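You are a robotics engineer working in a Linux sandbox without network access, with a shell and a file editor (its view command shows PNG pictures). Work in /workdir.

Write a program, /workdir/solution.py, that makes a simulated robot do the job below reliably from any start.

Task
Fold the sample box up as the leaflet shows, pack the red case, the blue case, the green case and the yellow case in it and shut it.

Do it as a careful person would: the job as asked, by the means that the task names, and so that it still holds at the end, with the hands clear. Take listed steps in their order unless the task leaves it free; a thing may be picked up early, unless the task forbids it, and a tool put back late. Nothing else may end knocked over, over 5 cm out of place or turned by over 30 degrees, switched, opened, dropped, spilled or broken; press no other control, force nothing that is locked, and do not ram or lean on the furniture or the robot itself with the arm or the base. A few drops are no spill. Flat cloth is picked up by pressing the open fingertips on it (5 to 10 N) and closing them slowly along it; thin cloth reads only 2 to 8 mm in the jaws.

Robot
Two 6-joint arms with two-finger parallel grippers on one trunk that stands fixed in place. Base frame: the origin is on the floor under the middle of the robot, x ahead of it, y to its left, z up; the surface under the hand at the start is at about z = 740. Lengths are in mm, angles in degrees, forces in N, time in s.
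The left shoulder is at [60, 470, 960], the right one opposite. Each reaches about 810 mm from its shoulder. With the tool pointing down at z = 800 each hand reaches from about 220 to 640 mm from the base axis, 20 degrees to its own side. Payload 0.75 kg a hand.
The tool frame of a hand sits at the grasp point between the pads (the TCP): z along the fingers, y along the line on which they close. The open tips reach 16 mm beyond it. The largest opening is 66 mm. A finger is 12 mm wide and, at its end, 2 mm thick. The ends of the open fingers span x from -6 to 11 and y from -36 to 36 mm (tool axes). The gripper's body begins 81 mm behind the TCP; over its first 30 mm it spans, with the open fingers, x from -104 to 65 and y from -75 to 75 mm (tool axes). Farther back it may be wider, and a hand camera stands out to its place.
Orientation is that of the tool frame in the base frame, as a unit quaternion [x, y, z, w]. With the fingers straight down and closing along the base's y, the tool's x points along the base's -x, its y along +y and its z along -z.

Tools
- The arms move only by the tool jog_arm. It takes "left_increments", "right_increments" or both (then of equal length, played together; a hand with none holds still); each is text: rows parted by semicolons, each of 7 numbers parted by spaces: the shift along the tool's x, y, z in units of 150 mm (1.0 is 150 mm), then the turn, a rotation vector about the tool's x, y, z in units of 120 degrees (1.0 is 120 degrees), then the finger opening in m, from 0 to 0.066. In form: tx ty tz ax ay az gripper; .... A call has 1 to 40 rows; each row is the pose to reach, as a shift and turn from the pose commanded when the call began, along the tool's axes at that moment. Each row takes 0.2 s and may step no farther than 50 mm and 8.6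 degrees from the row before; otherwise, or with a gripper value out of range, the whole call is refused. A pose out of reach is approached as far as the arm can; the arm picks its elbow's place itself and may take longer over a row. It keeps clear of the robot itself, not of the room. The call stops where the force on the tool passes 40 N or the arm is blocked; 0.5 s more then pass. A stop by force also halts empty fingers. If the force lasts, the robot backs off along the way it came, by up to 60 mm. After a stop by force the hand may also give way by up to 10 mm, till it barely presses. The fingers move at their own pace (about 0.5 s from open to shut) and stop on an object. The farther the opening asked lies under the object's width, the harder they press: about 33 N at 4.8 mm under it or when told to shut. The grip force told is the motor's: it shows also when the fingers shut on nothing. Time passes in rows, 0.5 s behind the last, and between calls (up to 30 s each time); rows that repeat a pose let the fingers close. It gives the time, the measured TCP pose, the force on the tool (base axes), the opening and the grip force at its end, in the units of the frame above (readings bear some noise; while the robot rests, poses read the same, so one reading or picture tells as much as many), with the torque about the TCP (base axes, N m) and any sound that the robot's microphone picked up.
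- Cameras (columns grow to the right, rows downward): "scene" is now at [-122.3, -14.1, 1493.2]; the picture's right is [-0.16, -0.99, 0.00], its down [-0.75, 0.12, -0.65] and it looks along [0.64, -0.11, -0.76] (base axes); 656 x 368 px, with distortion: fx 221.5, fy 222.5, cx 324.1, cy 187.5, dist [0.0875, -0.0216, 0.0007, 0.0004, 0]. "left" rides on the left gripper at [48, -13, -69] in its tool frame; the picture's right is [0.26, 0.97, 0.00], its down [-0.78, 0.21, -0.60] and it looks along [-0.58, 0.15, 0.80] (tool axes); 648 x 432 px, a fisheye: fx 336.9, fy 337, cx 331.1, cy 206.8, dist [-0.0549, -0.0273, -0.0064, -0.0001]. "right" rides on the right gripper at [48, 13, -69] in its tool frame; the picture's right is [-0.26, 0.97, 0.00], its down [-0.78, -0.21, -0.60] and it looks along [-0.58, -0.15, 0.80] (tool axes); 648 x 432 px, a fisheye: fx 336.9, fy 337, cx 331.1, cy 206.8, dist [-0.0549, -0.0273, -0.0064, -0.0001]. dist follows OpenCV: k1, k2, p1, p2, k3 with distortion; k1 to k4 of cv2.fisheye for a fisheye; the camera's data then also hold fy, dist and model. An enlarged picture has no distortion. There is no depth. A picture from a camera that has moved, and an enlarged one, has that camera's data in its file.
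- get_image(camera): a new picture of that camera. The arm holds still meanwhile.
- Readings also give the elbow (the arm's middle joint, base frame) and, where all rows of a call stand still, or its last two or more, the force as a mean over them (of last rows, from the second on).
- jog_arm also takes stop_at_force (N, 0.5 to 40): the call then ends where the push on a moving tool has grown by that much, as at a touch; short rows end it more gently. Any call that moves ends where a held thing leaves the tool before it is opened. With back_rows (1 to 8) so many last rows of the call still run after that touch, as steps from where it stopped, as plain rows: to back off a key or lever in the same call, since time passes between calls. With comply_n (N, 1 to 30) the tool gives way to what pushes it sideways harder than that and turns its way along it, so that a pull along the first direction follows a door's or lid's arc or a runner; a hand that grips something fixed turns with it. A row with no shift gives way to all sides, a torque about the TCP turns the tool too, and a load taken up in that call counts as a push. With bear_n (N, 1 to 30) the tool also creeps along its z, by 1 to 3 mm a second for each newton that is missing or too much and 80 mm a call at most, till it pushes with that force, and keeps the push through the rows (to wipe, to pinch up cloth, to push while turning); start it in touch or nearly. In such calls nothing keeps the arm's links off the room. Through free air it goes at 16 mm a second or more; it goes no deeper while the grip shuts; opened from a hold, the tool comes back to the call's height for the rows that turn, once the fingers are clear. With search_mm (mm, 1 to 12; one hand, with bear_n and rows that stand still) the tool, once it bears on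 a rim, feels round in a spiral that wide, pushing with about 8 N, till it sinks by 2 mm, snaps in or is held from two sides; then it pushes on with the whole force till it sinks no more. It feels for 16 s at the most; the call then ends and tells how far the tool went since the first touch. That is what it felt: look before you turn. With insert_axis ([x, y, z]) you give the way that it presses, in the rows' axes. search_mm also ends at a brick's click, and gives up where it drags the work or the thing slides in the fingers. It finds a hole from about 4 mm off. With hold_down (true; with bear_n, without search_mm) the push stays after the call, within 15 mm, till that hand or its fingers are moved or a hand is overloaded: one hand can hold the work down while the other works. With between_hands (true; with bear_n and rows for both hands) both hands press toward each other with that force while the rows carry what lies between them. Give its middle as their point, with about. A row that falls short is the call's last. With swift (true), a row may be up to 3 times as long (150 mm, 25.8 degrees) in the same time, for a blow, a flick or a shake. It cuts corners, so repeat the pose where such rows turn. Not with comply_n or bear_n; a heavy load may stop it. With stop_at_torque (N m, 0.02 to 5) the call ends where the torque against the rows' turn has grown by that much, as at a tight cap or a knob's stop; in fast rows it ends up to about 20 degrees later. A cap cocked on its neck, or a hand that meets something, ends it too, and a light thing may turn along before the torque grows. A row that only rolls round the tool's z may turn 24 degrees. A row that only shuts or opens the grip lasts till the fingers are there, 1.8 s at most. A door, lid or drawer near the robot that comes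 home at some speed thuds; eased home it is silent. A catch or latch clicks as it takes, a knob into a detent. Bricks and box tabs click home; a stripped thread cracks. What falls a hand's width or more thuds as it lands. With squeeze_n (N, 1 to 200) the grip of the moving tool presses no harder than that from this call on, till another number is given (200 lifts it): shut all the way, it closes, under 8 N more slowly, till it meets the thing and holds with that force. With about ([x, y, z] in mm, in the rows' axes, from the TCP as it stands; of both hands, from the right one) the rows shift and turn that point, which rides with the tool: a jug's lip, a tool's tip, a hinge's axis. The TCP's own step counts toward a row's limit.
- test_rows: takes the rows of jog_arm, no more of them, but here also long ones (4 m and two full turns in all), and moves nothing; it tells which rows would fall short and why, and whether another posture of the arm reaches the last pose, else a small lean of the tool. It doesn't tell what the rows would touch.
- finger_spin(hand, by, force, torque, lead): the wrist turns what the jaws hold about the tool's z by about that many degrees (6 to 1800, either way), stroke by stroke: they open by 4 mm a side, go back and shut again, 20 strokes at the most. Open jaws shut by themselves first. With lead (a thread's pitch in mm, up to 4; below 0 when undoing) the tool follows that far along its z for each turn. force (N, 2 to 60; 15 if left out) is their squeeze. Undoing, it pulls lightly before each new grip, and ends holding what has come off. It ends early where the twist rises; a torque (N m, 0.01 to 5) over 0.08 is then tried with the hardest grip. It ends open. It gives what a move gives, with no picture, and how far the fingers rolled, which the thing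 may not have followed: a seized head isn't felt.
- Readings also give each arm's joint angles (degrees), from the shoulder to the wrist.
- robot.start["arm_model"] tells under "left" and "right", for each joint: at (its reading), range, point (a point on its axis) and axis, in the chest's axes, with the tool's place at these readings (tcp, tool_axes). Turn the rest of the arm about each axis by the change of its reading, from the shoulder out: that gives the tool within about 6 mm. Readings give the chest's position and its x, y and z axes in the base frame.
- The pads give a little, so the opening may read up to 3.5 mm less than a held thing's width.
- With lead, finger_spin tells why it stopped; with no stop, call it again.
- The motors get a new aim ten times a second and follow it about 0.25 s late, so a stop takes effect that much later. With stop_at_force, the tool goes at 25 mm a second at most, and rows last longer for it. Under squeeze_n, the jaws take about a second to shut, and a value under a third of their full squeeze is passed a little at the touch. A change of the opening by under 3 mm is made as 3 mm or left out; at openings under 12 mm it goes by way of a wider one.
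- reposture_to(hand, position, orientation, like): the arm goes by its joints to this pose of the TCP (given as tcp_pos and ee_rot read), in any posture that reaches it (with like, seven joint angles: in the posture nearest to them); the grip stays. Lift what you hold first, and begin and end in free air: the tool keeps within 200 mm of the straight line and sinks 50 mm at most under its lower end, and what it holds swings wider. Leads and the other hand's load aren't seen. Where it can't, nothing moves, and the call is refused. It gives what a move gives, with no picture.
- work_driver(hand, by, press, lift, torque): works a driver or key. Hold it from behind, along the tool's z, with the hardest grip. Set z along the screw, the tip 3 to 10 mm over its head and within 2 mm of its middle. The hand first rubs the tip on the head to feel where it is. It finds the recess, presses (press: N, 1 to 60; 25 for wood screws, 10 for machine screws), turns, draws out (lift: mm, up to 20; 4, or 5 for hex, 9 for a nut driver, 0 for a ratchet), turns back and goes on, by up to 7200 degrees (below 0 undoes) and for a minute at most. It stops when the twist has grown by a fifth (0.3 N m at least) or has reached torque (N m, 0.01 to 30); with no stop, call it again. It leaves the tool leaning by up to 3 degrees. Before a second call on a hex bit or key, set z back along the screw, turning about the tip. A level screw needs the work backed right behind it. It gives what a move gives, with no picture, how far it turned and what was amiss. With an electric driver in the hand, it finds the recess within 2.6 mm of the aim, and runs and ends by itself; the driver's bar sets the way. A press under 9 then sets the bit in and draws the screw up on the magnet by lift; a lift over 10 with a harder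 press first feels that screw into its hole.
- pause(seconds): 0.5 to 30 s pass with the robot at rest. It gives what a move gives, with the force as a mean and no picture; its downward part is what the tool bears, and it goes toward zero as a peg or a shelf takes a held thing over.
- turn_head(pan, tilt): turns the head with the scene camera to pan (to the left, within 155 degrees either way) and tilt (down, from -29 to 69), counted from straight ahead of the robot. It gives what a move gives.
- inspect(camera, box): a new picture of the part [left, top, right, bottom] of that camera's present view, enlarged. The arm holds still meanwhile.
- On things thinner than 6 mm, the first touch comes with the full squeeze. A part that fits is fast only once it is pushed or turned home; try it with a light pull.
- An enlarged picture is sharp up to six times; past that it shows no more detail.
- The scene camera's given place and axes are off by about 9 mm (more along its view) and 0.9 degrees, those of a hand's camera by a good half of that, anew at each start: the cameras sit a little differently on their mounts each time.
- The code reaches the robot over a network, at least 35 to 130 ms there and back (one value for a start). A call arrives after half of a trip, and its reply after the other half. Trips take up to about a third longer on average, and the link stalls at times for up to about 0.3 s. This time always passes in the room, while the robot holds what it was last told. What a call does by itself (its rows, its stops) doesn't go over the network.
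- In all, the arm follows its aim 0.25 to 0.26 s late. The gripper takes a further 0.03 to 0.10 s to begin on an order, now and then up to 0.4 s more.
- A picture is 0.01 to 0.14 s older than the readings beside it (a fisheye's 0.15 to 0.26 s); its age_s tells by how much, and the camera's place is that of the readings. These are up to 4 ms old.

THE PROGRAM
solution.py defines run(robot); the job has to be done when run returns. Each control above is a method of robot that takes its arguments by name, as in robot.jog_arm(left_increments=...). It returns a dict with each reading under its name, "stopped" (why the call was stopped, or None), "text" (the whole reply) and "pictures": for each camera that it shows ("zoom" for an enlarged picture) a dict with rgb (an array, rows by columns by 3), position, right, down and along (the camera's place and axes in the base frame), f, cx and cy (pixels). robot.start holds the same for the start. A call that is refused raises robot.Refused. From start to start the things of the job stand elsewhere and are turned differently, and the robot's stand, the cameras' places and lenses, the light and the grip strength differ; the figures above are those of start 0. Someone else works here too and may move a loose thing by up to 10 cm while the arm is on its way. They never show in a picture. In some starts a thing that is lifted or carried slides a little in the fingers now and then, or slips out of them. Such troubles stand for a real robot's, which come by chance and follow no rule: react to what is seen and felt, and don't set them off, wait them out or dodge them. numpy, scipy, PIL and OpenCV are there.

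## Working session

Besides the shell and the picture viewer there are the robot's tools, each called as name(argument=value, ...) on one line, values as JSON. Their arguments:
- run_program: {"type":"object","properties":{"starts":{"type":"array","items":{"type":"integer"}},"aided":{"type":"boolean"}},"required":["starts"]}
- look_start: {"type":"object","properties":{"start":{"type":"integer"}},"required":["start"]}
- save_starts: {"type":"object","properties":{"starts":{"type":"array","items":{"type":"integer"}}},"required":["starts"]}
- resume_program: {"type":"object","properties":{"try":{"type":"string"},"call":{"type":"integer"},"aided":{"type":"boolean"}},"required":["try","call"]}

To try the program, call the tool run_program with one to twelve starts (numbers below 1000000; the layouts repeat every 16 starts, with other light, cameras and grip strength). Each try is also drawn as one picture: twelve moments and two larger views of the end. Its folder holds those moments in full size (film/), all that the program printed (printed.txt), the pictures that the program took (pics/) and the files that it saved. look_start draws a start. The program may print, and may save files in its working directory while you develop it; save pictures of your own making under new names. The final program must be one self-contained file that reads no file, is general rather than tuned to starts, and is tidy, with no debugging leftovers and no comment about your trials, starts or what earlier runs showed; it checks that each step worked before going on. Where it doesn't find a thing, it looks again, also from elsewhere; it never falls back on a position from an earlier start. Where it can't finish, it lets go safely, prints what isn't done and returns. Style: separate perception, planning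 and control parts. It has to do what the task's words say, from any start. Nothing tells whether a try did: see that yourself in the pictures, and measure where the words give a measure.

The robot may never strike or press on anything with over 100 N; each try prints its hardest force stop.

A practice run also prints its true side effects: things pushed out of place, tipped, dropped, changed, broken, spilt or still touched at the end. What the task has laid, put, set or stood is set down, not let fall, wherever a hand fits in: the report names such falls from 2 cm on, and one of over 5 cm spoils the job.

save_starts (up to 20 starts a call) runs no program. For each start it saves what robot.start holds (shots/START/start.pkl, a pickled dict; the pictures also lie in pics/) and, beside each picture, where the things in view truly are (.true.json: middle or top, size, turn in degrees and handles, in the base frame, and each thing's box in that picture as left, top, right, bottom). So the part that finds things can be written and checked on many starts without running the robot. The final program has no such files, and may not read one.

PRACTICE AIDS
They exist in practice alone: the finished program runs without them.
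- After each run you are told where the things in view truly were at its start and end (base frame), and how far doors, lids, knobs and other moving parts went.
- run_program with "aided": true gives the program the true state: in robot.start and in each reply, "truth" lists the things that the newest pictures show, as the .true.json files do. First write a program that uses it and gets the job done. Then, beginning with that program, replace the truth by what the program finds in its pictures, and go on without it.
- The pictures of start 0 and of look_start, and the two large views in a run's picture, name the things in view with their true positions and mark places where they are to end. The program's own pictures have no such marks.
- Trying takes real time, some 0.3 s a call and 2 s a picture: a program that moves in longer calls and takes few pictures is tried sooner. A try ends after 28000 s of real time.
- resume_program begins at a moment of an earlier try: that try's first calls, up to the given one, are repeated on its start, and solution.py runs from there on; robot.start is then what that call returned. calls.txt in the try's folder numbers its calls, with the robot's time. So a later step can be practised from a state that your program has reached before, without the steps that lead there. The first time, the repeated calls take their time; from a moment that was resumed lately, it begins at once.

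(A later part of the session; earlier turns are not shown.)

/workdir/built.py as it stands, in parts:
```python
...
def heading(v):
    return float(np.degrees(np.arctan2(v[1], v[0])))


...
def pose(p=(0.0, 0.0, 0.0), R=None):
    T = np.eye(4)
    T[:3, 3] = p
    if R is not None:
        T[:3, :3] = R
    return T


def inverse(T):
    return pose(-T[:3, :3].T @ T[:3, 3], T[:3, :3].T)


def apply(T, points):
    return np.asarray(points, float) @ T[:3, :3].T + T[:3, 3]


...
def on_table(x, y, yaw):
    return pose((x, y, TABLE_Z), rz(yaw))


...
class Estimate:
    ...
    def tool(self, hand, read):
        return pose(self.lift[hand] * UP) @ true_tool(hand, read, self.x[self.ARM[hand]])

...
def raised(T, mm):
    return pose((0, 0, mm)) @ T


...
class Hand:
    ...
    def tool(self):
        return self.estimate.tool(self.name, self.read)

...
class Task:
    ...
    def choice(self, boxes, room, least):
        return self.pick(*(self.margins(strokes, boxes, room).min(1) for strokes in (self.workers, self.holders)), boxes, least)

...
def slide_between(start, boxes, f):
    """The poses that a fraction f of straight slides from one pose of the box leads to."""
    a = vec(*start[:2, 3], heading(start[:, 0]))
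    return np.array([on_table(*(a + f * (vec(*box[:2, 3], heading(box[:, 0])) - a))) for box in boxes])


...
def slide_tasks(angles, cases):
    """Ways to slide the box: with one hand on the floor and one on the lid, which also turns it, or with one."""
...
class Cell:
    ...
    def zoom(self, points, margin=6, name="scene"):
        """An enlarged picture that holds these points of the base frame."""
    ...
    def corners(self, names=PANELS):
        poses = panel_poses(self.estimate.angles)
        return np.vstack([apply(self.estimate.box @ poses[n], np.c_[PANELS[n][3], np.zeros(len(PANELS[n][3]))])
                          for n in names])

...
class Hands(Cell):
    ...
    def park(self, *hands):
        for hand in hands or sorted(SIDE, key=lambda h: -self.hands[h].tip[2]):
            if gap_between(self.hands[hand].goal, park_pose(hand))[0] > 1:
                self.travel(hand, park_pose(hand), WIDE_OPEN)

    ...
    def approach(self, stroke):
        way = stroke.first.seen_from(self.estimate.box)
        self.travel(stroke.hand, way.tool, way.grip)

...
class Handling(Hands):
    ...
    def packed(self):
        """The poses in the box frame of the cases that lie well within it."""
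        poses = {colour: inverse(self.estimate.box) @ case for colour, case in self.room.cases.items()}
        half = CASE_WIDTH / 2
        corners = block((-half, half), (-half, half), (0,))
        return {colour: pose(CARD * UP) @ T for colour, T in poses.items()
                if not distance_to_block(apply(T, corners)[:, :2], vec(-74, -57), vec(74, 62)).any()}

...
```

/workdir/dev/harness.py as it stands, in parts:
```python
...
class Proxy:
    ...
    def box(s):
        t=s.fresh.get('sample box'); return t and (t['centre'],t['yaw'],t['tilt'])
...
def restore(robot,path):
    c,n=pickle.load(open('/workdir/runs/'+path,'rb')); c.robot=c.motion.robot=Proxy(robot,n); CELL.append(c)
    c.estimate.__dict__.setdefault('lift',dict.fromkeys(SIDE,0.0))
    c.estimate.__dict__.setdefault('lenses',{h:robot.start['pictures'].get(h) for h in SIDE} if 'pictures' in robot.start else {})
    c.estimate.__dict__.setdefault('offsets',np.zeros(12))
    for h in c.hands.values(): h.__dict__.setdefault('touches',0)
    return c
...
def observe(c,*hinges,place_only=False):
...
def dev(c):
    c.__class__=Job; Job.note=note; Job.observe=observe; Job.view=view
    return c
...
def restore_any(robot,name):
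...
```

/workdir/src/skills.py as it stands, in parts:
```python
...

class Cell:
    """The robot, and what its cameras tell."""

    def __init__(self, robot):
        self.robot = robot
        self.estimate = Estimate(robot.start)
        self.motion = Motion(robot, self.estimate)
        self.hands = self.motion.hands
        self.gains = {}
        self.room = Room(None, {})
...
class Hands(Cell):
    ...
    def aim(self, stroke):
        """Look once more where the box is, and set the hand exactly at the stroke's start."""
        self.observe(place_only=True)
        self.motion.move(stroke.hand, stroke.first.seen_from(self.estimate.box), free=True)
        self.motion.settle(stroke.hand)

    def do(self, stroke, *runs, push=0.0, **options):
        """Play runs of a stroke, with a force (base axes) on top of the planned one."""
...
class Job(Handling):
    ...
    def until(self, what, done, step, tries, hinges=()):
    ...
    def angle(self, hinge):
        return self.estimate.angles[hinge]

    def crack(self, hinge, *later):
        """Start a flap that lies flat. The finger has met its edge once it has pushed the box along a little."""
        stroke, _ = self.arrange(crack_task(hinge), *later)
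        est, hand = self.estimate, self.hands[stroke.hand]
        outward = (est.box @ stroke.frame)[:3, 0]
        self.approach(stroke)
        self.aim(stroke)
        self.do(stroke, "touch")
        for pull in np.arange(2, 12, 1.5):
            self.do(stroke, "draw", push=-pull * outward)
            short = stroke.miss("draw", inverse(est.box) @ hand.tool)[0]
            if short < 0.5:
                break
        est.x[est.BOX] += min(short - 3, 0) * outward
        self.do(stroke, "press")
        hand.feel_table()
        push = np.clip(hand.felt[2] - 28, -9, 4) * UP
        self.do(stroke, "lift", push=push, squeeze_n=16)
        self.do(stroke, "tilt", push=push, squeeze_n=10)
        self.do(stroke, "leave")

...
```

```bash
cd /workdir; cat > solution.py <<'E'
import sys; sys.path.insert(0,'/workdir/dev')
from harness import *
def slide(self,target,force,step):
    est = self.estimate
    ends = np.array([est.box, target])
    choices = (task.choice(ends, self.room, 2) for task in slide_tasks(est.angles, self.packed().values()))
    strokes = [stroke for stroke in next(filter(None, choices), ()) if stroke]
    for stroke in strokes:
        self.approach(stroke); self.aim(stroke); self.do(stroke, "press",push=(12-force)*UP)
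    start, presses = est.box, {stroke.hand: stroke.runs["press"][0] for stroke in strokes}
    held = {name: apply(inverse(start), self.hands[name].tip) for name in presses}
    leads = {name: np.zeros(3) for name in presses}
    print('from',self.robot.box(),'to',target[:2,3],heading(target[:,0]),[ (n,w.tool[:3,2]) for n,w in presses.items()])
    for f in list(np.linspace(0,1,step+1)[1:])+[1,1]:
        T=slide_between(start,[target],f)[0]
        self.motion.run({name: [Way(pose(leads[name]) @ T @ way.tool, force=(0,0,-force), pace=12)] for name, way in presses.items()})
        short = {name: (apply(T, held[name]) - self.hands[name].tip) * (1, 1, 0) for name in presses}
        self.zoom(self.corners(),3)
        b=self.robot.box(); B=on_table(*b[0][:2],b[1])
        print('  ',f,b,[(n[0],apply(inverse(B),self.hands[n].tip),self.hands[n].felt,leads[n]) for n in presses])
        for name, v in short.items(): leads[name] += 0.7*v
    b=self.robot.box(); est.x[est.BOX]=vec(*b[0][:2],b[1])+self.bias
    self.motion.run({name: [Way(self.hands[name].tool, force=(0, 0, -4)), Way(raised(self.hands[name].tool, 15), pace=5)] for name, way in presses.items()})
    self.park(); self.observe()
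@guarded
def run(robot):
    c=dev(restore(robot,'111_start48/cp_457.pkl'))
    slide(c,on_table(342.5,-20,7.9),12,4)
    slide(c,on_table(400,-10,19),12,4)
    slide(c,on_table(342.5,-20,7.9),24,4)
    slide(c,on_table(400,-10,19),24,4)
    slide(c,on_table(342.5,-20,7.9),6,4)
E
```

```text
(no output)
```

resume_program(try="111_start48", call=457, aided=true)

```text
start 48: the program ran to its end; ended at 1083 s after 174 calls; force stops 0; side effects: none; picture: runs/114_start48/film.png
truly, at the start (base frame, mm): sample box middle [300.0, 25.0, 741.0], turned 32.0 degrees; red case middle [375.0, -298.0, 749.0], turned -1.0 degrees; sample box inside top [299.0, 26.0, 743.0], turned 32.0 degrees; blue case middle [406.0, -189.0, 749.0], turned 119.0 degrees; green case middle [337.0, 344.0, 749.0], turned 80.0 degrees; yellow case middle [562.0, 287.0, 749.0], turned -151.0 degrees; sample box wall top middle [367.0, -81.0, 741.0], turned to -0.0 degrees (shut 90.0, open 0.0); sample box front wall middle [353.0, -59.0, 741.0], turned to -0.0 degrees (shut 90.0, open 0.0); sample box inner wall middle [381.0, -103.0, 741.0], turned to 0.0 degrees (shut 90.0, open 0.0); sample box left front ear middle [258.0, -122.0, 741.0], turned to -0.0 degrees (shut 90.0, open 0.0); sample box right front ear middle [451.0, 0.0, 741.0], turned to -0.0 degrees (shut 90.0, open 0.0); sample box left side middle [204.0, -36.0, 741.0], turned to 0.0 degrees (shut 90.0, open 0.0); sample box right side middle [397.0, 86.0, 741.0], turned to 0.0 degrees (shut 90.0, open 0.0); sample box right back ear middle [344.0, 169.0, 741.0], turned to 0.0 degrees (shut 90.0, open 0.0); sample box right lid wing middle [283.0, 246.0, 741.0], turned to 0.0 degrees (shut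 90.0, open 0.0); sample box back wall middle [247.0, 109.0, 741.0], turned to -0.0 degrees (shut 90.0, open 0.0)
truly, at the end (base frame, mm): sample box middle [367.0, -13.0, 741.0], turned 16.0 degrees; red case middle [375.0, -298.0, 749.0], turned -1.0 degrees; sample box inside top [367.0, -11.0, 743.0], turned 16.0 degrees; blue case middle [372.0, -400.0, 749.0], turned 91.0 degrees; green case middle [337.0, 344.0, 749.0], turned 80.0 degrees; yellow case middle [562.0, 287.0, 749.0], turned -151.0 degrees; sample box lid flap middle [288.0, 259.0, 742.0], turned to 0.6 degrees (shut 90.0, open 0.0); sample box right lid wing middle [412.0, 205.0, 742.0], turned to 0.5 degrees (shut 90.0, open 0.0); sample box lid middle [313.0, 173.0, 742.0], turned to -0.0 degrees (shut 90.0, open 0.0); sample box left front ear middle [299.0, -138.0, 763.0], turned to -8.7 degrees (shut 90.0, open 0.0); sample box left lid wing middle [212.0, 147.0, 742.0], turned to 0.4 degrees (shut 90.0, open 0.0); sample box inner wall middle [409.0, -157.0, 742.0], turned to -0.0 degrees (shut 90.0, open 0.0); sample box wall top middle [402.0, -133.0, 742.0], turned to 0.5 degrees (shut 90.0, open 0.0); sample box front wall middle [395.0, -108.0, 742.0], turned to 0.2 degrees (shut 90.0, open 0.0); sample box back wall middle [339.0, 83.0, 742.0], turned to 0.0 degrees (shut 90.0, open 0.0); sample box right back ear middle [414.0, 77.0, 768.0], turned to 90.2 degrees (shut 90.0, open 0.0)
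truly, parts that move: sample box wall top turns from 90 (shut) to 0 (open) degrees: -0 at the start, -0 to 0.8 on the way, 0.5 at the end; sample box front wall turns from 90 (shut) to 0 (open) degrees: -0 at the start, -0.1 to 0.9 on the way, 0.2 at the end; sample box inner wall turns from 90 (shut) to 0 (open) degrees: 0 at the start, 0 to 0 on the way, -0 at the end; sample box left front ear turns from 90 (shut) to 0 (open) degrees: -0 at the start, -23 to 1.4 on the way, -8.7 at the end; sample box right front ear turns from 90 (shut) to 0 (open) degrees: -0 at the start, -18.9 to -0 on the way, -5.1 at the end; sample box left side turns from 90 (shut) to 0 (open) degrees: 0 at the start, 0 to 144.4 on the way, 78.5 at the end; sample box right side turns from 90 (shut) to 0 (open) degrees: 0 at the start, -0.1 to 144.7 on the way, 80.7 at the end; sample box right back ear turns from 90 (shut) to 0 (open) degrees: 0 at the start, -19.3 to 154.2 on the way, 90.2 at the end
```

```bash
cd /workdir; cat $(ls -d runs/* | tail -1)/out.txt | sed 's/array//g' | cut -c1-320
```

```text
   r press tip [ -3.5 -31.5   1.8] off [-3.5 -1.5 -1. ] F [-3.1 -1.6 12.3] w 0.0 0.1  
   l press tip [ -1.  191.7   2.9] off [-1.   1.7  0.1] F [-0.1  3.5 16.5] w 0.3 0.1  
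from ([379.0, -10.0, 741.0], 20.0, 0) to [342.5 -20. ] 7.9 [('right', ([ 0.,  0., -1.])), ('left', ([ 0.,  0., -1.]))]
   0.25 ([379.0, -10.0, 741.0], 20.0, 0) [('r', ([ -3.8, -35.6,   1.9]), ([5.3, 3.8, 5.8]), ([0., 0., 0.])), ('l', ([  4.5, 188.8,   3.1]), ([-0.8,  1.1, 17.8]), ([0., 0., 0.]))]
   0.5 ([376.0, -12.0, 741.0], 19.0, 0) [('r', ([-14. , -35.4,   2. ]), ([5.4, 2.3, 4.8]), ([-5.5,  0.9,  0. ])), ('l', ([  3.8, 189.5,   3.2]), ([ 0.5, -1. , 11.5]), ([-0.7,  0.8,  0. ]))]
   0.75 ([373.0, -12.0, 741.0], 18.0, 0) [('r', ([-23.6, -34.3,   1.8]), ([5.2, 2.4, 5.8]), ([-10.1,   3.6,   0. ])), ('l', ([  2.6, 189.1,   3. ]), ([ 0.4, -1.9, 11.6]), ([-1.4,  2.3,  0. ]))]
   1.0 ([370.0, -12.0, 741.0], 18.0, 0) [('r', ([-34.4, -31.2,   2. ]), ([6.4, 1.3, 6.8]), ([-13.8,   6.1,   0. ])), ('l', ([  4.9, 189.1,   3. ]), ([ 1.3, -0.5, 13.2]), ([-2.2,  3.4,  0. ]))]
   1 ([370.0, -12.0, 741.0], 18.0, 0) [('r', ([-34.6, -31.3,   2. ]), ([ 7. ,  0.3, 12. ]), ([-15.9,   7.1,   0. ])), ('l', ([  4.8, 189.1,   3. ]), ([ 2.5, -0.4, 13.4]), ([-3. ,  3.8,  0. ]))]
   1 ([370.0, -12.0, 741.0], 18.0, 0) [('r', ([-34.5, -31.3,   2. ]), ([ 7.5,  1.1, 12.3]), ([-17.9,   8.2,   0. ])), ('l', ([  4.8, 189.1,   3. ]), ([ 3. , -1.5, 12.1]), ([-3.7,  4.1,  0. ]))]
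sync 491 [374. -13.  17.] err [ 0.5  1.4 -0.9]  
   r press tip [ -2.6 -31.4   2. ] off [-2.6 -1.4 -0.8] F [ 0.2 -1.6 15.3] w 0.0 0.1  
   l press tip [  0.2 192.7   2.9] off [0.2 2.7 0.1] F [-1.3  0.7 11.9] w 0.0 0.1  
from ([370.0, -13.0, 741.0], 18.0, 0) to [400. -10.] 19.0 [('right', ([ 0.,  0., -1.])), ('left', ([ 0.,  0., -1.]))]
   0.25 ([370.0, -13.0, 741.0], 18.0, 0) [('r', ([  1.4, -32.2,   1.9]), ([-8.7, -8.8, 16.1]), ([0., 0., 0.])), ('l', ([  6.7, 191.3,   2.8]), ([-6.4,  4.6, 15.7]), ([0., 0., 0.]))]
   0.5 ([377.0, -11.0, 741.0], 19.0, 0) [('r', ([  3.9, -31.8,   1.9]), ([-7.8, -7.1, 12.8]), ([4.4, 0.3, 0. ])), ('l', ([  7.1, 190.1,   2.9]), ([-8.4,  5.3, 17.7]), ([3.4, 0.3, 0. ]))]
   0.75 ([387.0, -12.0, 741.0], 19.0, 0) [('r', ([  4.7, -30.4,   2. ]), ([-5.9, -4.7, 11.5]), ([ 6.8, -1.2,  0. ])), ('l', ([  5.1, 190.7,   2.7]), ([-9.7,  5.6, 17.7]), ([7.1, 0.7, 0. ]))]
   1.0 ([392.0, -12.0, 741.0], 19.0, 0) [('r', ([  6.1, -30.3,   1.8]), ([-6.6, -4.3, 11.6]), ([ 6.8, -2.5,  0. ])), ('l', ([  5.2, 190.4,   3. ]), ([-10.5,   4.2,  17.2]), ([8.9, 2.1, 0. ]))]
   1 ([393.0, -12.0, 741.0], 19.0, 0) [('r', ([  5.5, -30. ,   1.7]), ([-3.8, -1.3, 16.5]), ([ 7.1, -3.5,  0. ])), ('l', ([  4.5, 190.7,   2.9]), ([-8.5,  0.7, 17.1]), ([10.7,  3.9,  0. ]))]
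   1 ([393.0, -12.0, 741.0], 19.0, 0) [('r', ([  5.5, -30. ,   1.7]), ([-3.9, -1.1, 15.4]), ([ 7.3, -4.6,  0. ])), ('l', ([  4.5, 190.6,   2.9]), ([-8.2,  1.5, 17.8]), ([12.4,  5.7,  0. ]))]
sync 527 [397. -12.  19.] err [1.  1.5 0. ]  
   r press tip [ -2.7 -33.2   1.9] off [-2.7 -3.2 -0.9] F [-2.5 -1.7 22.1] w 0.0 0.5  
   l press tip [ -1.5 194.3   2.7] off [-1.5  4.3 -0.1] F [-0.9  5.1 26.1] w 0.0 0.2  
from ([393.0, -12.0, 741.0], 19.0, 0) to [342.5 -20. ] 7.9 [('right', ([ 0.,  0., -1.])), ('left', ([ 0.,  0., -1.]))]
   0.25 ([392.0, -12.0, 741.0], 19.0, 0) [('r', ([ -2.2, -37.1,   2.2]), ([ 7.7,  6.7, 10.7]), ([0., 0., 0.])), ('l', ([  3.5, 191.7,   2.9]), ([ 1.9,  1.3, 21.4]), ([0., 0., 0.]))]
   0.5 ([384.0, -14.0, 741.0], 18.0, 0) [('r', ([-13.4, -37.8,   2. ]), ([ 7.6,  3.4, 11.9]), ([-7.8,  1.1,  0. ])), ('l', ([  4.3, 191.9,   3.3]), ([ 6.1, -2.1, 12.1]), ([-3.3,  0.8,  0. ]))]
   0.75 ([372.0, -14.0, 741.0], 17.0, 0) [('r', ([-17.6, -37. ,   1.8]), ([ 7.2,  1.6, 12.3]), ([-12.9,   5.2,   0. ])), ('l', ([  5. , 192.9,   3.1]), ([ 5.4, -2.5, 11.4]), ([-7. ,  2.5,  0. ]))]
   1.0 ([365.0, -14.0, 741.0], 15.0, 0) [('r', ([-23.6, -36.8,   2.1]), ([ 8.3,  1.3, 12.3]), ([-16.7,   8.1,   0. ])), ('l', ([  2. , 192.3,   2.9]), ([ 5.8, -0.2, 19.4]), ([-8.1,  2.9,  0. ]))]
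   1 ([364.0, -14.0, 741.0], 15.0, 0) [('r', ([-23.3, -37.1,   1.9]), ([ 9.5, -0.5, 16.9]), ([-21.2,  10.5,   0. ])), ('l', ([  2.5, 192.3,   2.9]), ([ 6.9, -0.6, 18.1]), ([-10. ,   2.8,   0. ]))]
   1 ([364.0, -14.0, 741.0], 15.0, 0) [('r', ([-23.6, -37. ,   1.9]), ([ 9.8, -3.8, 18.6]), ([-25.2,  12.9,   0. ])), ('l', ([  2.5, 192.3,   3. ]), ([ 5.9,  0.5, 16.6]), ([-11.7,   2.7,   0. ]))]
sync 562 [368. -16.  15.] err [0. 1. 0.]  
   r press tip [ -2.7 -33.5   1.9] off [-2.7 -3.5 -0.9] F [-4.2 -2.3 23. ] w 0.0 0.6  
   l press tip [ -1.3 192.8   2.8] off [-1.3  2.8 -0. ] F [-0.3  2.5 25.2] w 0.0 0.0  
from ([364.0, -15.0, 741.0], 15.0, 0) to [400. -10.] 19.0 [('right', ([ 0.,  0., -1.])), ('left', ([ 0.,  0., -1.]))]
   0.25 ([364.0, -15.0, 741.0], 15.0, 0) [('r', ([  1.8, -34.8,   1.8]), ([-10. , -10.2,  23.9]), ([0., 0., 0.])), ('l', ([  2.6, 191. ,   2.6]), ([-6.8,  3.7, 24.6]), ([0., 0., 0.]))]
   0.5 ([370.0, -12.0, 741.0], 16.0, 0) [('r', ([  4. , -34.6,   1.8]), ([-13.7, -14. ,  28.8]), ([5.9, 0.7, 0. ])), ('l', ([  2.9, 190.1,   2.7]), ([-10.2,   6. ,  26.7]), ([3.2, 0.3, 0. ]))]
   0.75 ([381.0, -11.0, 741.0], 18.0, 0) [('r', ([  6.3, -33.1,   1.7]), ([-12.2, -11.8,  26.2]), ([11.5, -0.2,  0. ])), ('l', ([  5.7, 190.8,   2.7]), ([-13. ,   7.2,  28.5]), ([7.5, 0.1, 0. ]))]
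   1.0 ([389.0, -10.0, 741.0], 18.0, 0) [('r', ([  8. , -33.2,   1.8]), ([-11.1,  -9.8,  24.8]), ([13.4, -2.7,  0. ])), ('l', ([  3.2, 190.1,   2.5]), ([-12.7,   8. ,  29.3]), ([10.1, -0.4,  0. ]))]
   1 ([389.0, -10.0, 741.0], 18.0, 0) [('r', ([  8.1, -33.3,   1.8]), ([-6.6, -3.8, 26.2]), ([14.5, -5. ,  0. ])), ('l', ([  3.3, 190.1,   2.5]), ([-13.9,   6.2,  29.6]), ([12. , -0.4,  0. ]))]
   1 ([389.0, -10.0, 741.0], 18.0, 0) [('r', ([  8.3, -33.3,   1.8]), ([-7.9, -1.6, 23.8]), ([15.4, -7.4,  0. ])), ('l', ([  3.4, 190. ,   2.5]), ([-15.1,   6.8,  30.8]), ([13.8, -0.4,  0. ]))]
sync 601 [393. -11.  18.] err [0.  0.8 0. ]  
   r press tip [  1.5 -31.6   1.9] off [ 1.5 -1.6 -0.9] F [-4.8 -2.   6.3] w 0.0 0.0  
   l press tip [ -0.5 190.5   2.9] off [-0.5  0.5  0.1] F [-3.3  6.5 12. ] w 0.0 0.0  
from ([390.0, -9.0, 741.0], 18.0, 0) to [342.5 -20. ] 7.9 [('right', ([ 0.,  0., -1.])), ('left', ([ 0.,  0., -1.]))]
   0.25 ([387.0, -10.0, 741.0], 18.0, 0) [('r', ([ -5.3, -34.5,   1.8]), ([2.6, 2.8, 1.8]), ([0., 0., 0.])), ('l', ([  5.3, 188.7,   3.1]), ([ 2.1, -3. ,  1.9]), ([0., 0., 0.]))]
   0.5 ([380.0, -10.0, 741.0], 17.0, 0) [('r', ([-13.8, -33.8,   2. ]), ([3.5, 2.7, 1.7]), ([-1.2,  1.4,  0. ])), ('l', ([  2.9, 189.6,   2.9]), ([ 2.8, -2. ,  1.1]), ([-2.2, -0.2,  0. ]))]
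   0.75 ([374.0, -11.0, 741.0], 17.0, 0) [('r', ([-20.2, -33. ,   1.9]), ([2.5, 2.4, 2.1]), ([-1.2,  2.1,  0. ])), ('l', ([  2.6, 189.5,   3.3]), ([ 3.4, -1.2,  0.8]), ([-3.5, -1.4,  0. ]))]
   1.0 ([367.0, -14.0, 741.0], 16.0, 0) [('r', ([-28.6, -30.7,   2. ]), ([2.7, 1.7, 0.7]), ([-2.5,  2.4,  0. ])), ('l', ([  1.1, 189.9,   3.3]), ([ 2.5, -0.7,  2.1]), ([-3.8, -2.3,  0. ]))]
   1 ([367.0, -14.0, 741.0], 16.0, 0) [('r', ([-28.7, -30.4,   1.9]), ([-2.4, -6.6,  8.9]), ([-2.3,  2.9,  0. ])), ('l', ([  0.9, 189.9,   3.3]), ([ 2.1, -0.3,  0.8]), ([-3.8, -2.5,  0. ]))]
   1 ([367.0, -13.0, 741.0], 16.0, 0) [('r', ([-28.9, -30.9,   1.9]), ([-1.8, -5.4,  7.4]), ([-1.9,  3.2,  0. ])), ('l', ([ -1.4, 185.9,   4.6]), ([-0.9,  1.1,  0.6]), ([-3.5, -2.6,  0. ]))]
sync 631 [371. -14.  16.] err [-0.5  0.8 -0.3]  
CHECKPOINT end call 631
```

```bash
cd /workdir; cat > dev/slides.py <<'E'
import glob,re,sys,numpy as np
for p in sorted(glob.glob('/workdir/runs/*/out.txt')):
    n=int(p.split('/')[-2][:3])
    if n<int(sys.argv[1]): continue
    last=None; pend=None; step=''
    for l in open(p):
        if l.startswith('=='): step=l[3:].split(' t ')[0]
        m=re.match(r'(sync|aim ) \d+ \[(.*?)\]',l)
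        if m:
            cur=np.array(m.group(2).split(),float)
            if pend is not None and m.group(1)=='sync':
                a,t,h=pend; pend=None
                if a is not None: print(p.split('/')[-2],'%-10s'%step,h,'from',a.astype(int),'want',(t-a).round().astype(int),'miss',(cur-t).round().astype(int))
            last=cur
        m=re.match(r'\s+slid to \[.*?\] for \[(.*?)\] (\S+) (\d)',l)
        if m: pend=(last,np.r_[np.array(m.group(1).split(),float),float(m.group(2))],m.group(3))
E
python3 dev/slides.py 89
```

```text
098_start11 side-      2 from [338 -41   7] want [54  6 -4] miss [-6  0  1]
098_start11 back ear+  2 from [388 -32   4] want [-46  12   0] miss [14 -5  0]
098_start4 side-      2 from [324 -94  -2] want [94 -1  1] miss [-16   1   0]
098_start4 back ear+  2 from [414 -96  -8] want [-72  76   8] miss [ 16 -13  -3]
098_start4 back ear+  2 from [360 -32  -4] want [-30  12   1] miss [11 -4  1]
098_start5 side-      2 from [ 332 -160   29] want [ 60   5 -22] miss [ 0 -1  7]
098_start5 back ear+  2 from [ 404 -149   18] want [-74  99 -11] miss [ 18 -17   5]
098_start9 side+      2 from [380 -25   0] want [-25 -25   0] miss [7 8 1]
098_start9 side-      2 from [347 -43  -5] want [46 -7 10] miss [-20   1  -7]
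098_start9 side-      2 from [373 -49  -2] want [20 -1  7] miss [-12   0  -4]
098_start9 back ear+  2 from [384 -45   2] want [-42  25   0] miss [12 -6  0]
099_start4 wing-      2 from [300   5 -15] want [80  5 15] miss [-33   1  -9]
100_start11 side-      2 from [340 -41   8] want [52  6 -5] miss [-2  0  1]
100_start11 back ear+  2 from [400 -33   6] want [-45  28   0] miss [16 -9  0]
100_start11 wing-      2 from [362  -6   6] want [  6 -44 -11] miss [4 6 3]
100_start11 wing+      2 from [373 -46  -2] want [-30  -4   5] miss [ 8  1 -2]
100_start4 side-      2 from [325 -92   0] want [92 -3  0] miss [-10  -1  -1]
100_start4 back ear+  2 from [410 -94  -1] want [-55  89   0] miss [ 14 -14   1]
100_start4 wing-      2 from [361 -13   0] want [19 -7  0] miss [-5  2 -1]
100_start5 back ear+  2 from [ 340 -158   30] want [ 2 63  0] miss [ 4 -8  2]
100_start5 back ear-  2 from [ 347 -103   32] want [ 33  38 -24] miss [ 1 -2  8]
100_start5 wing-      2 from [383 -62  15] want [22 -3 -8] miss [2 0 4]
100_start9 side+      2 from [382 -23   1] want [-27 -27   0] miss [7 4 1]
100_start9 side-      2 from [355 -47  -2] want [38 -3  7] miss [-12   1  -4]
100_start9 back ear+  2 from [382 -43   1] want [-40  23   0] miss [14 -8  0]
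100_start9 wing-      2 from [350 -20   0] want [30  0  0] miss [-8  1 -2]
104_start9            2 from [347 -20   0] want [33  0  0] miss [-10   1  -1]
111_start48 side-      2 from [286   2  31] want [106 -22 -23] miss [-12   5  11]
111_start48 front ear+ 2 from [384 -10  20] want [-42 -10 -12] miss [28  7  9]
111_start48 front ear+ 2 from [370 -13  17] want [-28  -7  -9] miss [24  4  8]
111_start48 front ear+ 2 from [367 -16  16] want [-24  -4  -8] miss [16  4  5]
111_start48 front ear+ 2 from [358 -16  13] want [-16  -4  -5] miss [12  2  4]
111_start48 front ear+ 2 from [354 -18  12] want [-12  -2  -4] miss [6 1 2]
111_start48 wing-      2 from [343  -2  11] want [87 -3  0] miss [-13   0  -1]
111_start48 wing-      2 from [422  -8   8] want [ -4 -27   0] miss [4 6 1]
111_start49 side-      2 from [336 -52 -38] want [ 69 -13  25] miss [-27   8 -10]
111_start49 back ear+  2 from [380 -56 -23] want [-62  51  10] miss [10 -7 -5]
111_start49 front ear- 2 from [323 -13 -18] want [57 -7  5] miss [-14   3  -4]
111_start49 wing+      2 from [388  -9 -18] want [-33   4   5] miss [ 8 -2 -3]
111_start51 side-      2 from [321 -69  12] want [84  4 -9] miss [-6  0  4]
111_start51 back ear+  2 from [405 -62   8] want [-112   -3   -5] miss [24  0  3]
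111_start51 back ear-  2 from [316 -66   6] want [ 26   1 -11] miss [ 2 -1  3]
111_start51 wing-      2 from [342 -60  -3] want [38 -5  0] miss [-7  3  0]
111_start51 wing+      2 from [374 -63  -3] want [ -6 -17   6] miss [-2  3 -2]
111_start54 side+      2 from [ 409 -121   14] want [-16  -4  -8] miss [12 -1  4]
111_start54 back ear+  2 from [ 408 -121   12] want [-66  86  -6] miss [ 16 -16   2]
111_start54 wing-      2 from [349 -42   7] want [68  7  0] miss [-10   1   0]
111_start54 wing+      2 from [430 -52  -9] want [ 0  2 14] miss [ 1  1 -8]
111_start54 wing+      2 from [431 -49  -3] want [-1 -1  8] miss [ 2  2 -8]
111_start62 front ear+ 2 from [420  74  15] want [-65 -64 -18] miss [22  7  6]
111_start62 front ear+ 2 from [377  17   3] want [-22  -7  -6] miss [10  2  4]
```

```bash
cd /workdir; cat dev/crk.py; for s in 111_start54 111_start48 111_start49 111_start51; do python3 dev/crk.py $s; done; cat dev/k1.py
```

```text
import re,glob,sys
for f in sorted(glob.glob(f'runs/{sys.argv[1]}*/out.txt')):
    L=open(f).read().split('\n'); step=None
    for i,l in enumerate(L):
        if l.startswith('=='): step=l.split(' t')[0][3:]
        if 'STOP' in l or 'Error' in l: print(l[:100])
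        if ' tilt tip' in l:
            p=L[i-2]; s=next(x for x in L[i:] if x.startswith('sync'))
            a=re.search(r'(?:%s):(-?\d+)/(-?\d+)'%re.escape(step if step!='front' else 'top'),s)
            def g(l):
                v=re.findall(r'\[([^\]]*)\]',l); return [[float(x) for x in t.split()] for t in v[:3]], float(re.search(r' w ([\d.]+)',l).group(1)), float(re.search(r' w [\d.]+ ([\d.]+)',l).group(1))
            (t0,o0,F0),w0,g0=g(p); (t1,o1,F1),w1,g1=g(l)
            n=0
            while ' draw ' in L[i-3-n]: n+=1
            print(f[9:-8],'draws',n,'%4.1f'%g(L[i-3])[0][1][0],'%-6s'%step,l[3],'%3s'%(a.group(2) if a else '?'),'| off %4.1f %4.1f %4.1f F %2.0f w %.1f g %.0f'%(*o0,F0[2],w0,g0),'| lift F %2.0f w %.1f g %.0f'%(g(L[i-1])[0][2][2],*g(L[i-1])[1:]),'| off %4.1f F %2.0f w %.1f g %.0f'%(o1[0],F1[2],w1,g1))
start54 draws 4  0.2 side+  r  20 | off  0.4 -0.3 -1.5 F 23 w 65.8 g 0 | lift F 23 w 56.3 g 15 | off  4.1 F 24 w 51.1 g 7
start54 draws 4 -0.9 side-  r  20 | off -0.2  0.5 -0.8 F 27 w 65.5 g 0 | lift F 23 w 55.6 g 14 | off  2.9 F 26 w 50.0 g 8
start54 draws 2 -2.1 front  r   5 | off  0.4 -2.0 -1.0 F 24 w 65.1 g 0 | lift F 27 w 52.1 g 13 | off  4.9 F 28 w 48.3 g 8
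start54 draws 3 -1.9 wing-  l   1 | off -0.2 -1.8  0.4 F 24 w 65.5 g 0 | lift F 19 w 32.2 g 0 | off -4.6 F 21 w 31.1 g 0
start54 draws 3 -1.0 wing-  l   1 | off -1.7 -1.0 -0.1 F 21 w 65.5 g 0 | lift F 20 w 32.2 g 0 | off -4.9 F 20 w 30.8 g 0
start54 draws 3 -0.0 wing-  l   0 | off -0.8 -0.5 -0.1 F 24 w 65.5 g 0 | lift F 18 w 31.8 g 0 | off -4.2 F 18 w 30.4 g 0
start54 draws 4 -4.8 wing-  l   1 | off -1.3 -2.3 -0.2 F 22 w 65.1 g 0 | lift F 19 w 32.2 g 0 | off -4.2 F 22 w 30.4 g 0
start54 draws 2  0.3 wing-  l   1 | off -0.2 -1.5 -0.5 F 19 w 65.1 g 0 | lift F 20 w 33.2 g 0 | off -3.5 F 21 w 31.5 g 0
start54 draws 4 -7.5 wing-  l   1 | off -0.2 -2.7 -0.6 F 23 w 65.1 g 0 | lift F 19 w 32.5 g 1 | off -3.6 F 20 w 31.1 g 0
start54 draws 2 -0.2 wing-  l   0 | off -0.8 -0.3 -0.6 F 29 w 65.5 g 0 | lift F 15 w 31.8 g 0 | off -2.6 F 14 w 31.1 g 0
start54 draws 2  0.1 wing-  l   1 | off -1.7 -1.2 -0.6 F 27 w 65.5 g 0 | lift F 18 w 33.9 g 0 | off -2.3 F 18 w 31.5 g 0
start54 draws 4 -2.7 wing-  l   1 | off -2.1 -1.8 -0.2 F 25 w 65.5 g 0 | lift F 17 w 32.5 g 1 | off -5.2 F 19 w 31.1 g 0
start54 draws 2 -1.8 wing-  l   3 | off -0.0 -1.5 -0.9 F 19 w 65.5 g 0 | lift F 20 w 35.7 g 0 | off -3.6 F 22 w 30.4 g 0
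start54 draws 2 -2.0 wing-  l  23 | off -0.8 -1.4 -1.0 F 27 w 65.5 g 0 | lift F 24 w 45.5 g 10 | off  7.6 F 25 w 39.5 g 8
start54 draws 2  0.3 wing+  l  10 | off  0.2  2.2 -1.9 F 21 w 65.5 g 0 | lift F 17 w 42.3 g 7 | off -1.6 F 19 w 29.7 g 0
start54 draws 3 -1.7 wing+  l  25 | off  0.7  2.3 -1.2 F 24 w 65.1 g 0 | lift F 18 w 45.8 g 6 | off  1.4 F 17 w 34.3 g 5
start54 draws 4 -5.1 flap   l  21 | off  0.4  1.0  0.3 F 23 w 65.1 g 0 | lift F 26 w 45.5 g 15 | off  7.5 F 27 w 42.0 g 7
start48 draws 7 -4.4 side+  l  18 | off  0.0  2.1 -1.9 F 24 w 65.8 g 0 | lift F 26 w 53.0 g 13 | off  5.5 F 23 w 47.1 g 7
   STOP a pose was out of reach
   STOP a pose was out of reach
   STOP a pose was out of reach
   STOP a pose was out of reach
   STOP a pose was out of reach
   STOP a pose was out of reach
   STOP a pose was out of reach
   STOP a pose was out of reach
   STOP a pose was out of reach
start48 draws 4 -3.2 side-  r  20 | off -0.1  1.8 -0.5 F 24 w 65.0 g 0 | lift F 24 w 55.4 g 14 | off  0.9 F 27 w 52.0 g 7
start48 draws 3 -3.6 front  r   3 | off  0.4 -1.6 -0.5 F 27 w 65.3 g 0 | lift F 23 w 49.4 g 14 | off  6.2 F 27 w 48.1 g 8
start48 draws 4 -6.0 wing-  l  26 | off -0.3 -3.9 -0.1 F 25 w 65.5 g 0 | lift F 24 w 55.4 g 15 | off -0.9 F 26 w 48.9 g 6
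start48 draws 5 -1.0 wing+  l   9 | off  0.3  0.8 -1.9 F 25 w 65.5 g 0 | lift F 20 w 31.7 g 0 | off -4.7 F 20 w 30.4 g 0
   STOP a pose was out of reach
start48 draws 1 -4.2 flap   l   1 | off -1.6 -4.0  5.6 F 22 w 64.7 g 0 | lift F 14 w 31.2 g 0 | off  7.5 F 12 w 30.9 g 0
start48 draws 1 -2.3 flap   l  17 | off  0.6 -0.7  2.8 F 21 w 64.7 g 0 | lift F 21 w 40.3 g 14 | off  9.8 F 22 w 38.5 g 9
start49 draws 7  4.6 side+  r  20 | off  1.5 -1.1 -0.4 F 19 w 65.7 g 0 | lift F 30 w 55.1 g 14 | off  1.6 F 29 w 52.1 g 8
start49 draws 7  7.8 side-  r  20 | off  4.1  2.7 -0.7 F 26 w 65.7 g 0 | lift F 25 w 54.7 g 14 | off  3.6 F 26 w 51.3 g 7
start49 draws 3 -4.9 front  r   6 | off  0.0 -1.0 -0.2 F 25 w 65.0 g 0 | lift F 24 w 54.0 g 14 | off  1.6 F 29 w 51.7 g 9
start49 draws 3 -6.3 wing-  l  26 | off  1.0 -2.0 -1.5 F 24 w 65.4 g 0 | lift F 26 w 54.0 g 15 | off  0.5 F 28 w 48.3 g 7
start49 draws 7  0.1 wing+  l   9 | off  0.7  0.3 -0.1 F 26 w 65.4 g 0 | lift F 18 w 35.3 g 0 | off -4.5 F 25 w 30.0 g 0
start49 draws 6  0.3 wing+  l  27 | off  0.2  0.9 -0.2 F 24 w 65.7 g 0 | lift F 16 w 49.0 g 10 | off  0.8 F 24 w 41.4 g 9
start49 draws 7 -9.8 flap   l  27 | off -0.1  1.4 -1.1 F 22 w 65.4 g 0 | lift F 26 w 55.5 g 15 | off -1.0 F 29 w 49.4 g 7
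start51 draws 7  0.4 side+  r  20 | off  0.5 -1.4 -0.6 F 24 w 65.5 g 0 | lift F 21 w 55.4 g 14 | off  2.0 F 20 w 51.5 g 7
start51 draws 1 -0.4 side-  r  20 | off -2.3  5.8 -1.3 F 26 w 65.1 g 0 | lift F 26 w 55.4 g 15 | off -2.1 F 27 w 52.3 g 8
start51 draws 7  5.7 front  r   7 | off  3.1  1.2 -0.7 F 24 w 65.5 g 0 | lift F 25 w 55.8 g 14 | off  3.8 F 29 w 53.0 g 8
start51 draws 7  4.3 wing-  l  26 | off  1.5  1.2  0.3 F 25 w 65.5 g 0 | lift F 21 w 53.4 g 13 | off  2.0 F 24 w 48.0 g 8
start51 draws 5 -1.6 wing+  l  23 | off  0.5  2.5 -2.0 F 26 w 65.5 g 0 | lift F 16 w 50.3 g 10 | off  4.1 F 19 w 43.7 g 8
start51 draws 4 -8.7 flap   l  27 | off  0.4  2.2 -0.1 F 21 w 64.7 g 0 | lift F 27 w 54.6 g 15 | off -0.1 F 29 w 48.8 g 8
import sys; sys.path.insert(0,'/workdir/dev')
from harness import *
@guarded
def run(robot):
    c=dev(restore_any(robot,'yellow'))
    for hinge in ('wing-','wing+','flap'):
        print('==',hinge,'t')
        try: c.until('x',lambda:c.angle(hinge)>=11,lambda:c.crack(hinge),4,[hinge])
        except Failed: pass
```

```bash
cd /workdir; grep CHECK runs/111_start54/out.txt | tr '\n' ' '; sed -n '/== wing-/,/== wing+/p' runs/111_start54/out.txt | cut -c1-150 | head -34
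python3 - <<'E'
import re
p='/workdir/src/skills.py'; s=open(p).read()
s=s.replace('''        push = np.clip(hand.felt[2] - 28, -9, 4) * UP
        self.do(stroke, "lift", push=push, squeeze_n=16)
''','''        push = np.clip(hand.felt[2] - 28, -9, 4) * UP
        self.do(stroke, "lift", push=push - TUNE["in"] * outward, squeeze_n=TUNE["sq"])
''').replace('''class Cell:
''','''TUNE = {"in": 0, "sq": 16}  # dev
class Cell:
''')
open(p,'w').write(s)
E
cat > dev/k1.py <<'E'
import sys; sys.path.insert(0,'/workdir/dev')
from harness import *
@guarded
def run(robot):
    c=dev(restore_any(robot,'yellow'))
    TUNE.update({'in':5,'sq':16})
    for hinge in ('wing-','wing+','flap'):
        print('==',hinge,'t')
        try: c.until('x',lambda:c.angle(hinge)>=11,lambda:c.crack(hinge),3,[hinge])
        except Failed: pass
E
cp dev/k1.py solution.py
```

```text
CHECKPOINT survey call 31 CHECKPOINT side+ call 136 CHECKPOINT side- call 194 CHECKPOINT back_ear+ call 255 CHECKPOINT back_ear- call 286 CHECKPOINT front_ear+ call 316 CHECKPOINT front_ear- call 339 CHECKPOINT front call 452 CHECKPOINT red call 474 CHECKPOINT blue call 497 CHECKPOINT green call 524 CHECKPOINT yellow call 544 CHECKPOINT wing- call 879 CHECKPOINT wing+ call 1012 CHECKPOINT flap call 1065 CHECKPOINT lid call 1172 CHECKPOINT end call 1172 == wing- t 892.2
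   r press tip [ -1.3 -31.5   2.7] off [-1.3 -1.5 -0.1] F [-1.3 -1.1 14.7] w 0.0 25.6  
   l press tip [ -1.3 192.    3.2] off [-1.3  2.   0.4] F [-0.6  1.7 14.8] w 0.0 26.1  
   slid to [416.6 -30.8   7.1] for [417.5 -35. ] 7.37 2 hands
sync 572 [408. -34.   7.] err [ 0.6 -0.1 -0.9]  
   l touch tip [12.3 -3.5  1.9] off [ 0.7 -3.5  0.4] F [ 1.1 -3.  11.9] w 65.8 0.0  
   l draw tip [ 9.6 -1.6  1.7] off [ 8.  -1.6  0.2] F [ 8.3 -5.1 13.2] w 66.1 1.2  
   l draw tip [ 7.2 -1.   1.8] off [ 5.6 -1.   0.3] F [ 8.2 -5.2 13.1] w 66.1 1.2  
   l draw tip [-0.3 -1.4  2.1] off [-1.9 -1.4  0.6] F [ 6.4 -1.1  7.5] w 66.1 1.4  
   l press tip [ 4.4 -1.8  1.9] off [-0.2 -1.8  0.4] F [-0.3  2.1 24. ] w 65.5 0.1  
   l lift tip [-1.5 -1.9  5.9] off [-7.9 -1.9 -3.2] F [-3.3  0.5 19.4] w 32.2 0.1  
   l tilt tip [-4.5 -1.1 11. ] off [-4.6 -1.1 -5.4] F [-0.8  1.2 20.6] w 31.1 0.1  
   l leave tip [11.7  1.  15.9] off [1.2 1.  0.3] F [-1.8  1.8 -1.7] w 66.1 0.0  
sync 594 [410. -36.   6.] err [ 1.7 -0.6 -0.8]  wing-:1/1 top:94/89
   l touch tip [12.9 -3.7  1.5] off [ 1.2 -3.7  0. ] F [ 2.3 -2.9 14.5] w 66.1 0.0  
   l draw tip [ 7.5 -0.5  1.1] off [ 5.8 -0.5 -0.4] F [ 6.7 -5.7 10.7] w 66.1 0.0  
   l draw tip [ 5.3 -0.2  1.2] off [ 3.7 -0.2 -0.2] F [ 8.1 -4.9 13. ] w 66.1 0.1  
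   l draw tip [ 0.6 -0.3  1.6] off [-1.  -0.3  0.1] F [ 4.2 -1.5  3.8] w 66.1 0.1  
   l press tip [ 2.9 -1.   1.4] off [-1.7 -1.  -0.1] F [-1.4  4.3 20.7] w 65.5 0.1  
   l lift tip [-2.2 -1.5  5.6] off [-8.6 -1.5 -3.5] F [-3.9  0.4 20. ] w 32.2 0.0  
   l tilt tip [-4.8 -0.8 10.8] off [-4.9 -0.8 -5.6] F [-0.3  0.7 20.4] w 30.8 0.0  
   l leave tip [11.8 -0.1 15.2] off [ 1.3 -0.1 -0.4] F [-0.9  0.7 -1.1] w 65.8 0.1  
sync 619 [411. -37.   4.] err [ 1.8  0.  -1. ]  wing-:0/1 top:98/89
   l touch tip [12.4 -0.   1.5] off [ 0.7 -0.  -0. ] F [ 0.3 -2.1 11.9] w 65.8 0.1  
   l draw tip [8.7 1.  1.4] off [ 7.1  1.  -0.1] F [ 7.9 -3.1 10.4] w 66.1 1.1  
   l draw tip [5.7 0.9 1.4] off [ 4.1  0.9 -0.1] F [ 6.2 -0.6  8.4] w 66.1 0.3  
   l draw tip [ 1.6 -0.   1.5] off [-0. -0.  0.] F [ 5.8 -2.2  8.7] w 66.1 0.5  
   l press tip [ 3.9 -0.5  1.3] off [-0.8 -0.5 -0.1] F [-2.1  3.1 24.1] w 65.5 0.0  
   l lift tip [-1.  -1.3  5.4] off [-7.4 -1.3 -3.8] F [-3.2  1.5 17.7] w 31.8 0.1  
   l tilt tip [-4.1 -0.5 10.8] off [-4.2 -0.5 -5.6] F [-0.9  0.7 17.9] w 30.4 0.1  
   l leave tip [12.2  0.9 15.3] off [ 1.7  0.9 -0.3] F [-0.8  1.7 -0.6] w 65.8 0.0  
sync 646 [412. -37.   4.] err [ 2.7 -0.1 -0.6]  wing-:-1/0 inner:76/90 top:102/89
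   l touch tip [13.9 -2.9  1.1] off [ 2.3 -2.9 -0.3] F [-0.2 -3.4 10.5] w 65.8 0.1  
   l draw tip [10.5 -0.6  0.9] off [ 8.9 -0.6 -0.6] F [ 9.8 -5.4 13.8] w 66.1 0.6  
```

resume_program(try="111_start54", call=544, aided=true)

```text
start 54: the program ran to its end; ended at 1107 s after 141 calls; force stops 0; side effects: none; picture: runs/115_start54/film.png
truly, at the start (base frame, mm): sample box middle [411.0, -74.0, 741.0], turned 29.0 degrees; red case middle [455.0, -388.0, 749.0], turned 10.0 degrees; sample box inside top [410.0, -72.0, 743.0], turned 29.0 degrees; blue case middle [613.0, -345.0, 749.0], turned -150.0 degrees; green case middle [548.0, 344.0, 749.0], turned -155.0 degrees; yellow case middle [569.0, 172.0, 749.0], turned -6.0 degrees; sample box lid middle [316.0, 95.0, 741.0], turned to -0.0 degrees (shut 90.0, open 0.0); sample box back wall middle [362.0, 13.0, 741.0], turned to -0.0 degrees (shut 90.0, open 0.0); sample box right lid wing middle [405.0, 148.0, 741.0], turned to 0.0 degrees (shut 90.0, open 0.0); sample box left front ear middle [362.0, -218.0, 741.0], turned to -0.0 degrees (shut 90.0, open 0.0); sample box right back ear middle [462.0, 68.0, 741.0], turned to 0.0 degrees (shut 90.0, open 0.0); sample box lid flap middle [272.0, 173.0, 741.0], turned to 0.0 degrees (shut 90.0, open 0.0); sample box left lid wing middle [224.0, 46.0, 741.0], turned to 0.0 degrees (shut 90.0, open 0.0); sample box left back ear middle [263.0, -44.0, 741.0], turned to 0.0 degrees (shut 90.0, open 0.0); sample box inner wall middle [485.0, -205.0, 741.0], turned to 0.0 degrees (shut 90.0, open 0.0); sample box wall top middle [472.0, -183.0, 741.0], turned to -0.0 degrees (shut 90.0, open 0.0)
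truly, at the end (base frame, mm): sample box middle [415.0, -53.0, 741.0], turned 1.0 degrees; red case middle [458.0, -76.0, 752.0], turned 7.0 degrees; sample box inside top [415.0, -51.0, 743.0], turned 1.0 degrees; blue case middle [375.0, -74.0, 752.0], turned -87.0 degrees; green case middle [447.0, -20.0, 752.0], turned -179.0 degrees; yellow case middle [372.0, -21.0, 752.0], turned -89.0 degrees; sample box lid flap middle [408.0, 228.0, 748.0], turned to 21.0 degrees (shut 90.0, open 0.0); sample box left lid wing middle [308.0, 140.0, 749.0], turned to 26.8 degrees (shut 90.0, open 0.0); sample box left front ear middle [353.0, -128.0, 764.0], turned to 89.6 degrees (shut 90.0, open 0.0); sample box wall top middle [417.0, -127.0, 787.0], turned to 89.0 degrees (shut 90.0, open 0.0); sample box lid middle [410.0, 140.0, 741.0], turned to -0.0 degrees (shut 90.0, open 0.0); sample box front wall middle [417.0, -130.0, 764.0], turned to 89.3 degrees (shut 90.0, open 0.0); sample box inner wall middle [417.0, -123.0, 765.0], turned to 90.1 degrees (shut 90.0, open 0.0); sample box right lid wing middle [512.0, 145.0, 750.0], turned to 28.0 degrees (shut 90.0, open 0.0); sample box left side middle [323.0, -55.0, 764.0], turned to 89.1 degrees (shut 90.0, open 0.0)
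truly, parts that move: sample box lid turns from 90 (shut) to 0 (open) degrees: -0 at the start, -0.3 to 0.3 on the way, -0 at the end; sample box back wall turns from 90 (shut) to 0 (open) degrees: -0 at the start, -0.5 to 0.3 on the way, 0 at the end; sample box right lid wing turns from 90 (shut) to 0 (open) degrees: 0 at the start, 0 to 61.3 on the way, 28 at the end; sample box left front ear turns from 90 (shut) to 0 (open) degrees: -0 at the start, -14.6 to 137.1 on the way, 89.6 at the end; sample box right back ear turns from 90 (shut) to 0 (open) degrees: 0 at the start, -27.9 to 155.3 on the way, 86.3 at the end; sample box lid flap turns from 90 (shut) to 0 (open) degrees: 0 at the start, 0 to 50.9 on the way, 21 at the end; sample box left lid wing turns from 90 (shut) to 0 (open) degrees: 0 at the start, 0 to 58.3 on the way, 26.8 at the end; sample box left back ear turns from 90 (shut) to 0 (open) degrees: 0 at the start, -14.9 to 157 on the way, 91.8 at the end
```

```bash
cd /workdir; python3 dev/crk.py $(ls runs | tail -1)
```

```text
start54 draws 4 -2.6 wing-  l   1 | off -0.2 -1.7  0.3 F 25 w 65.1 g 0 | lift F 19 w 33.2 g 0 | off -5.2 F 21 w 32.5 g 0
start54 draws 4 -9.0 wing-  l   4 | off -0.3 -1.4  0.3 F 20 w 65.1 g 0 | lift F 21 w 32.2 g 0 | off -5.7 F 22 w 31.1 g 0
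start54 draws 4 -1.1 wing-  l  27 | off -0.1 -0.2 -0.3 F 22 w 65.1 g 0 | lift F 27 w 52.1 g 14 | off  4.0 F 27 w 43.4 g 8
start54 draws 1  0.1 wing+  l  28 | off  0.1  1.0 -1.4 F 22 w 65.8 g 0 | lift F 25 w 56.3 g 15 | off -1.4 F 24 w 47.9 g 6
start54 draws 2 -0.4 flap   l  21 | off  0.3  0.8 -0.4 F 26 w 65.5 g 0 | lift F 25 w 48.6 g 12 | off  7.1 F 25 w 42.3 g 7
```

```bash
cd /workdir; sed -i "s/'in':5,'sq':16/'in':5,'sq':24/" dev/k1.py; cp dev/k1.py solution.py
```

```text
(no output)
```

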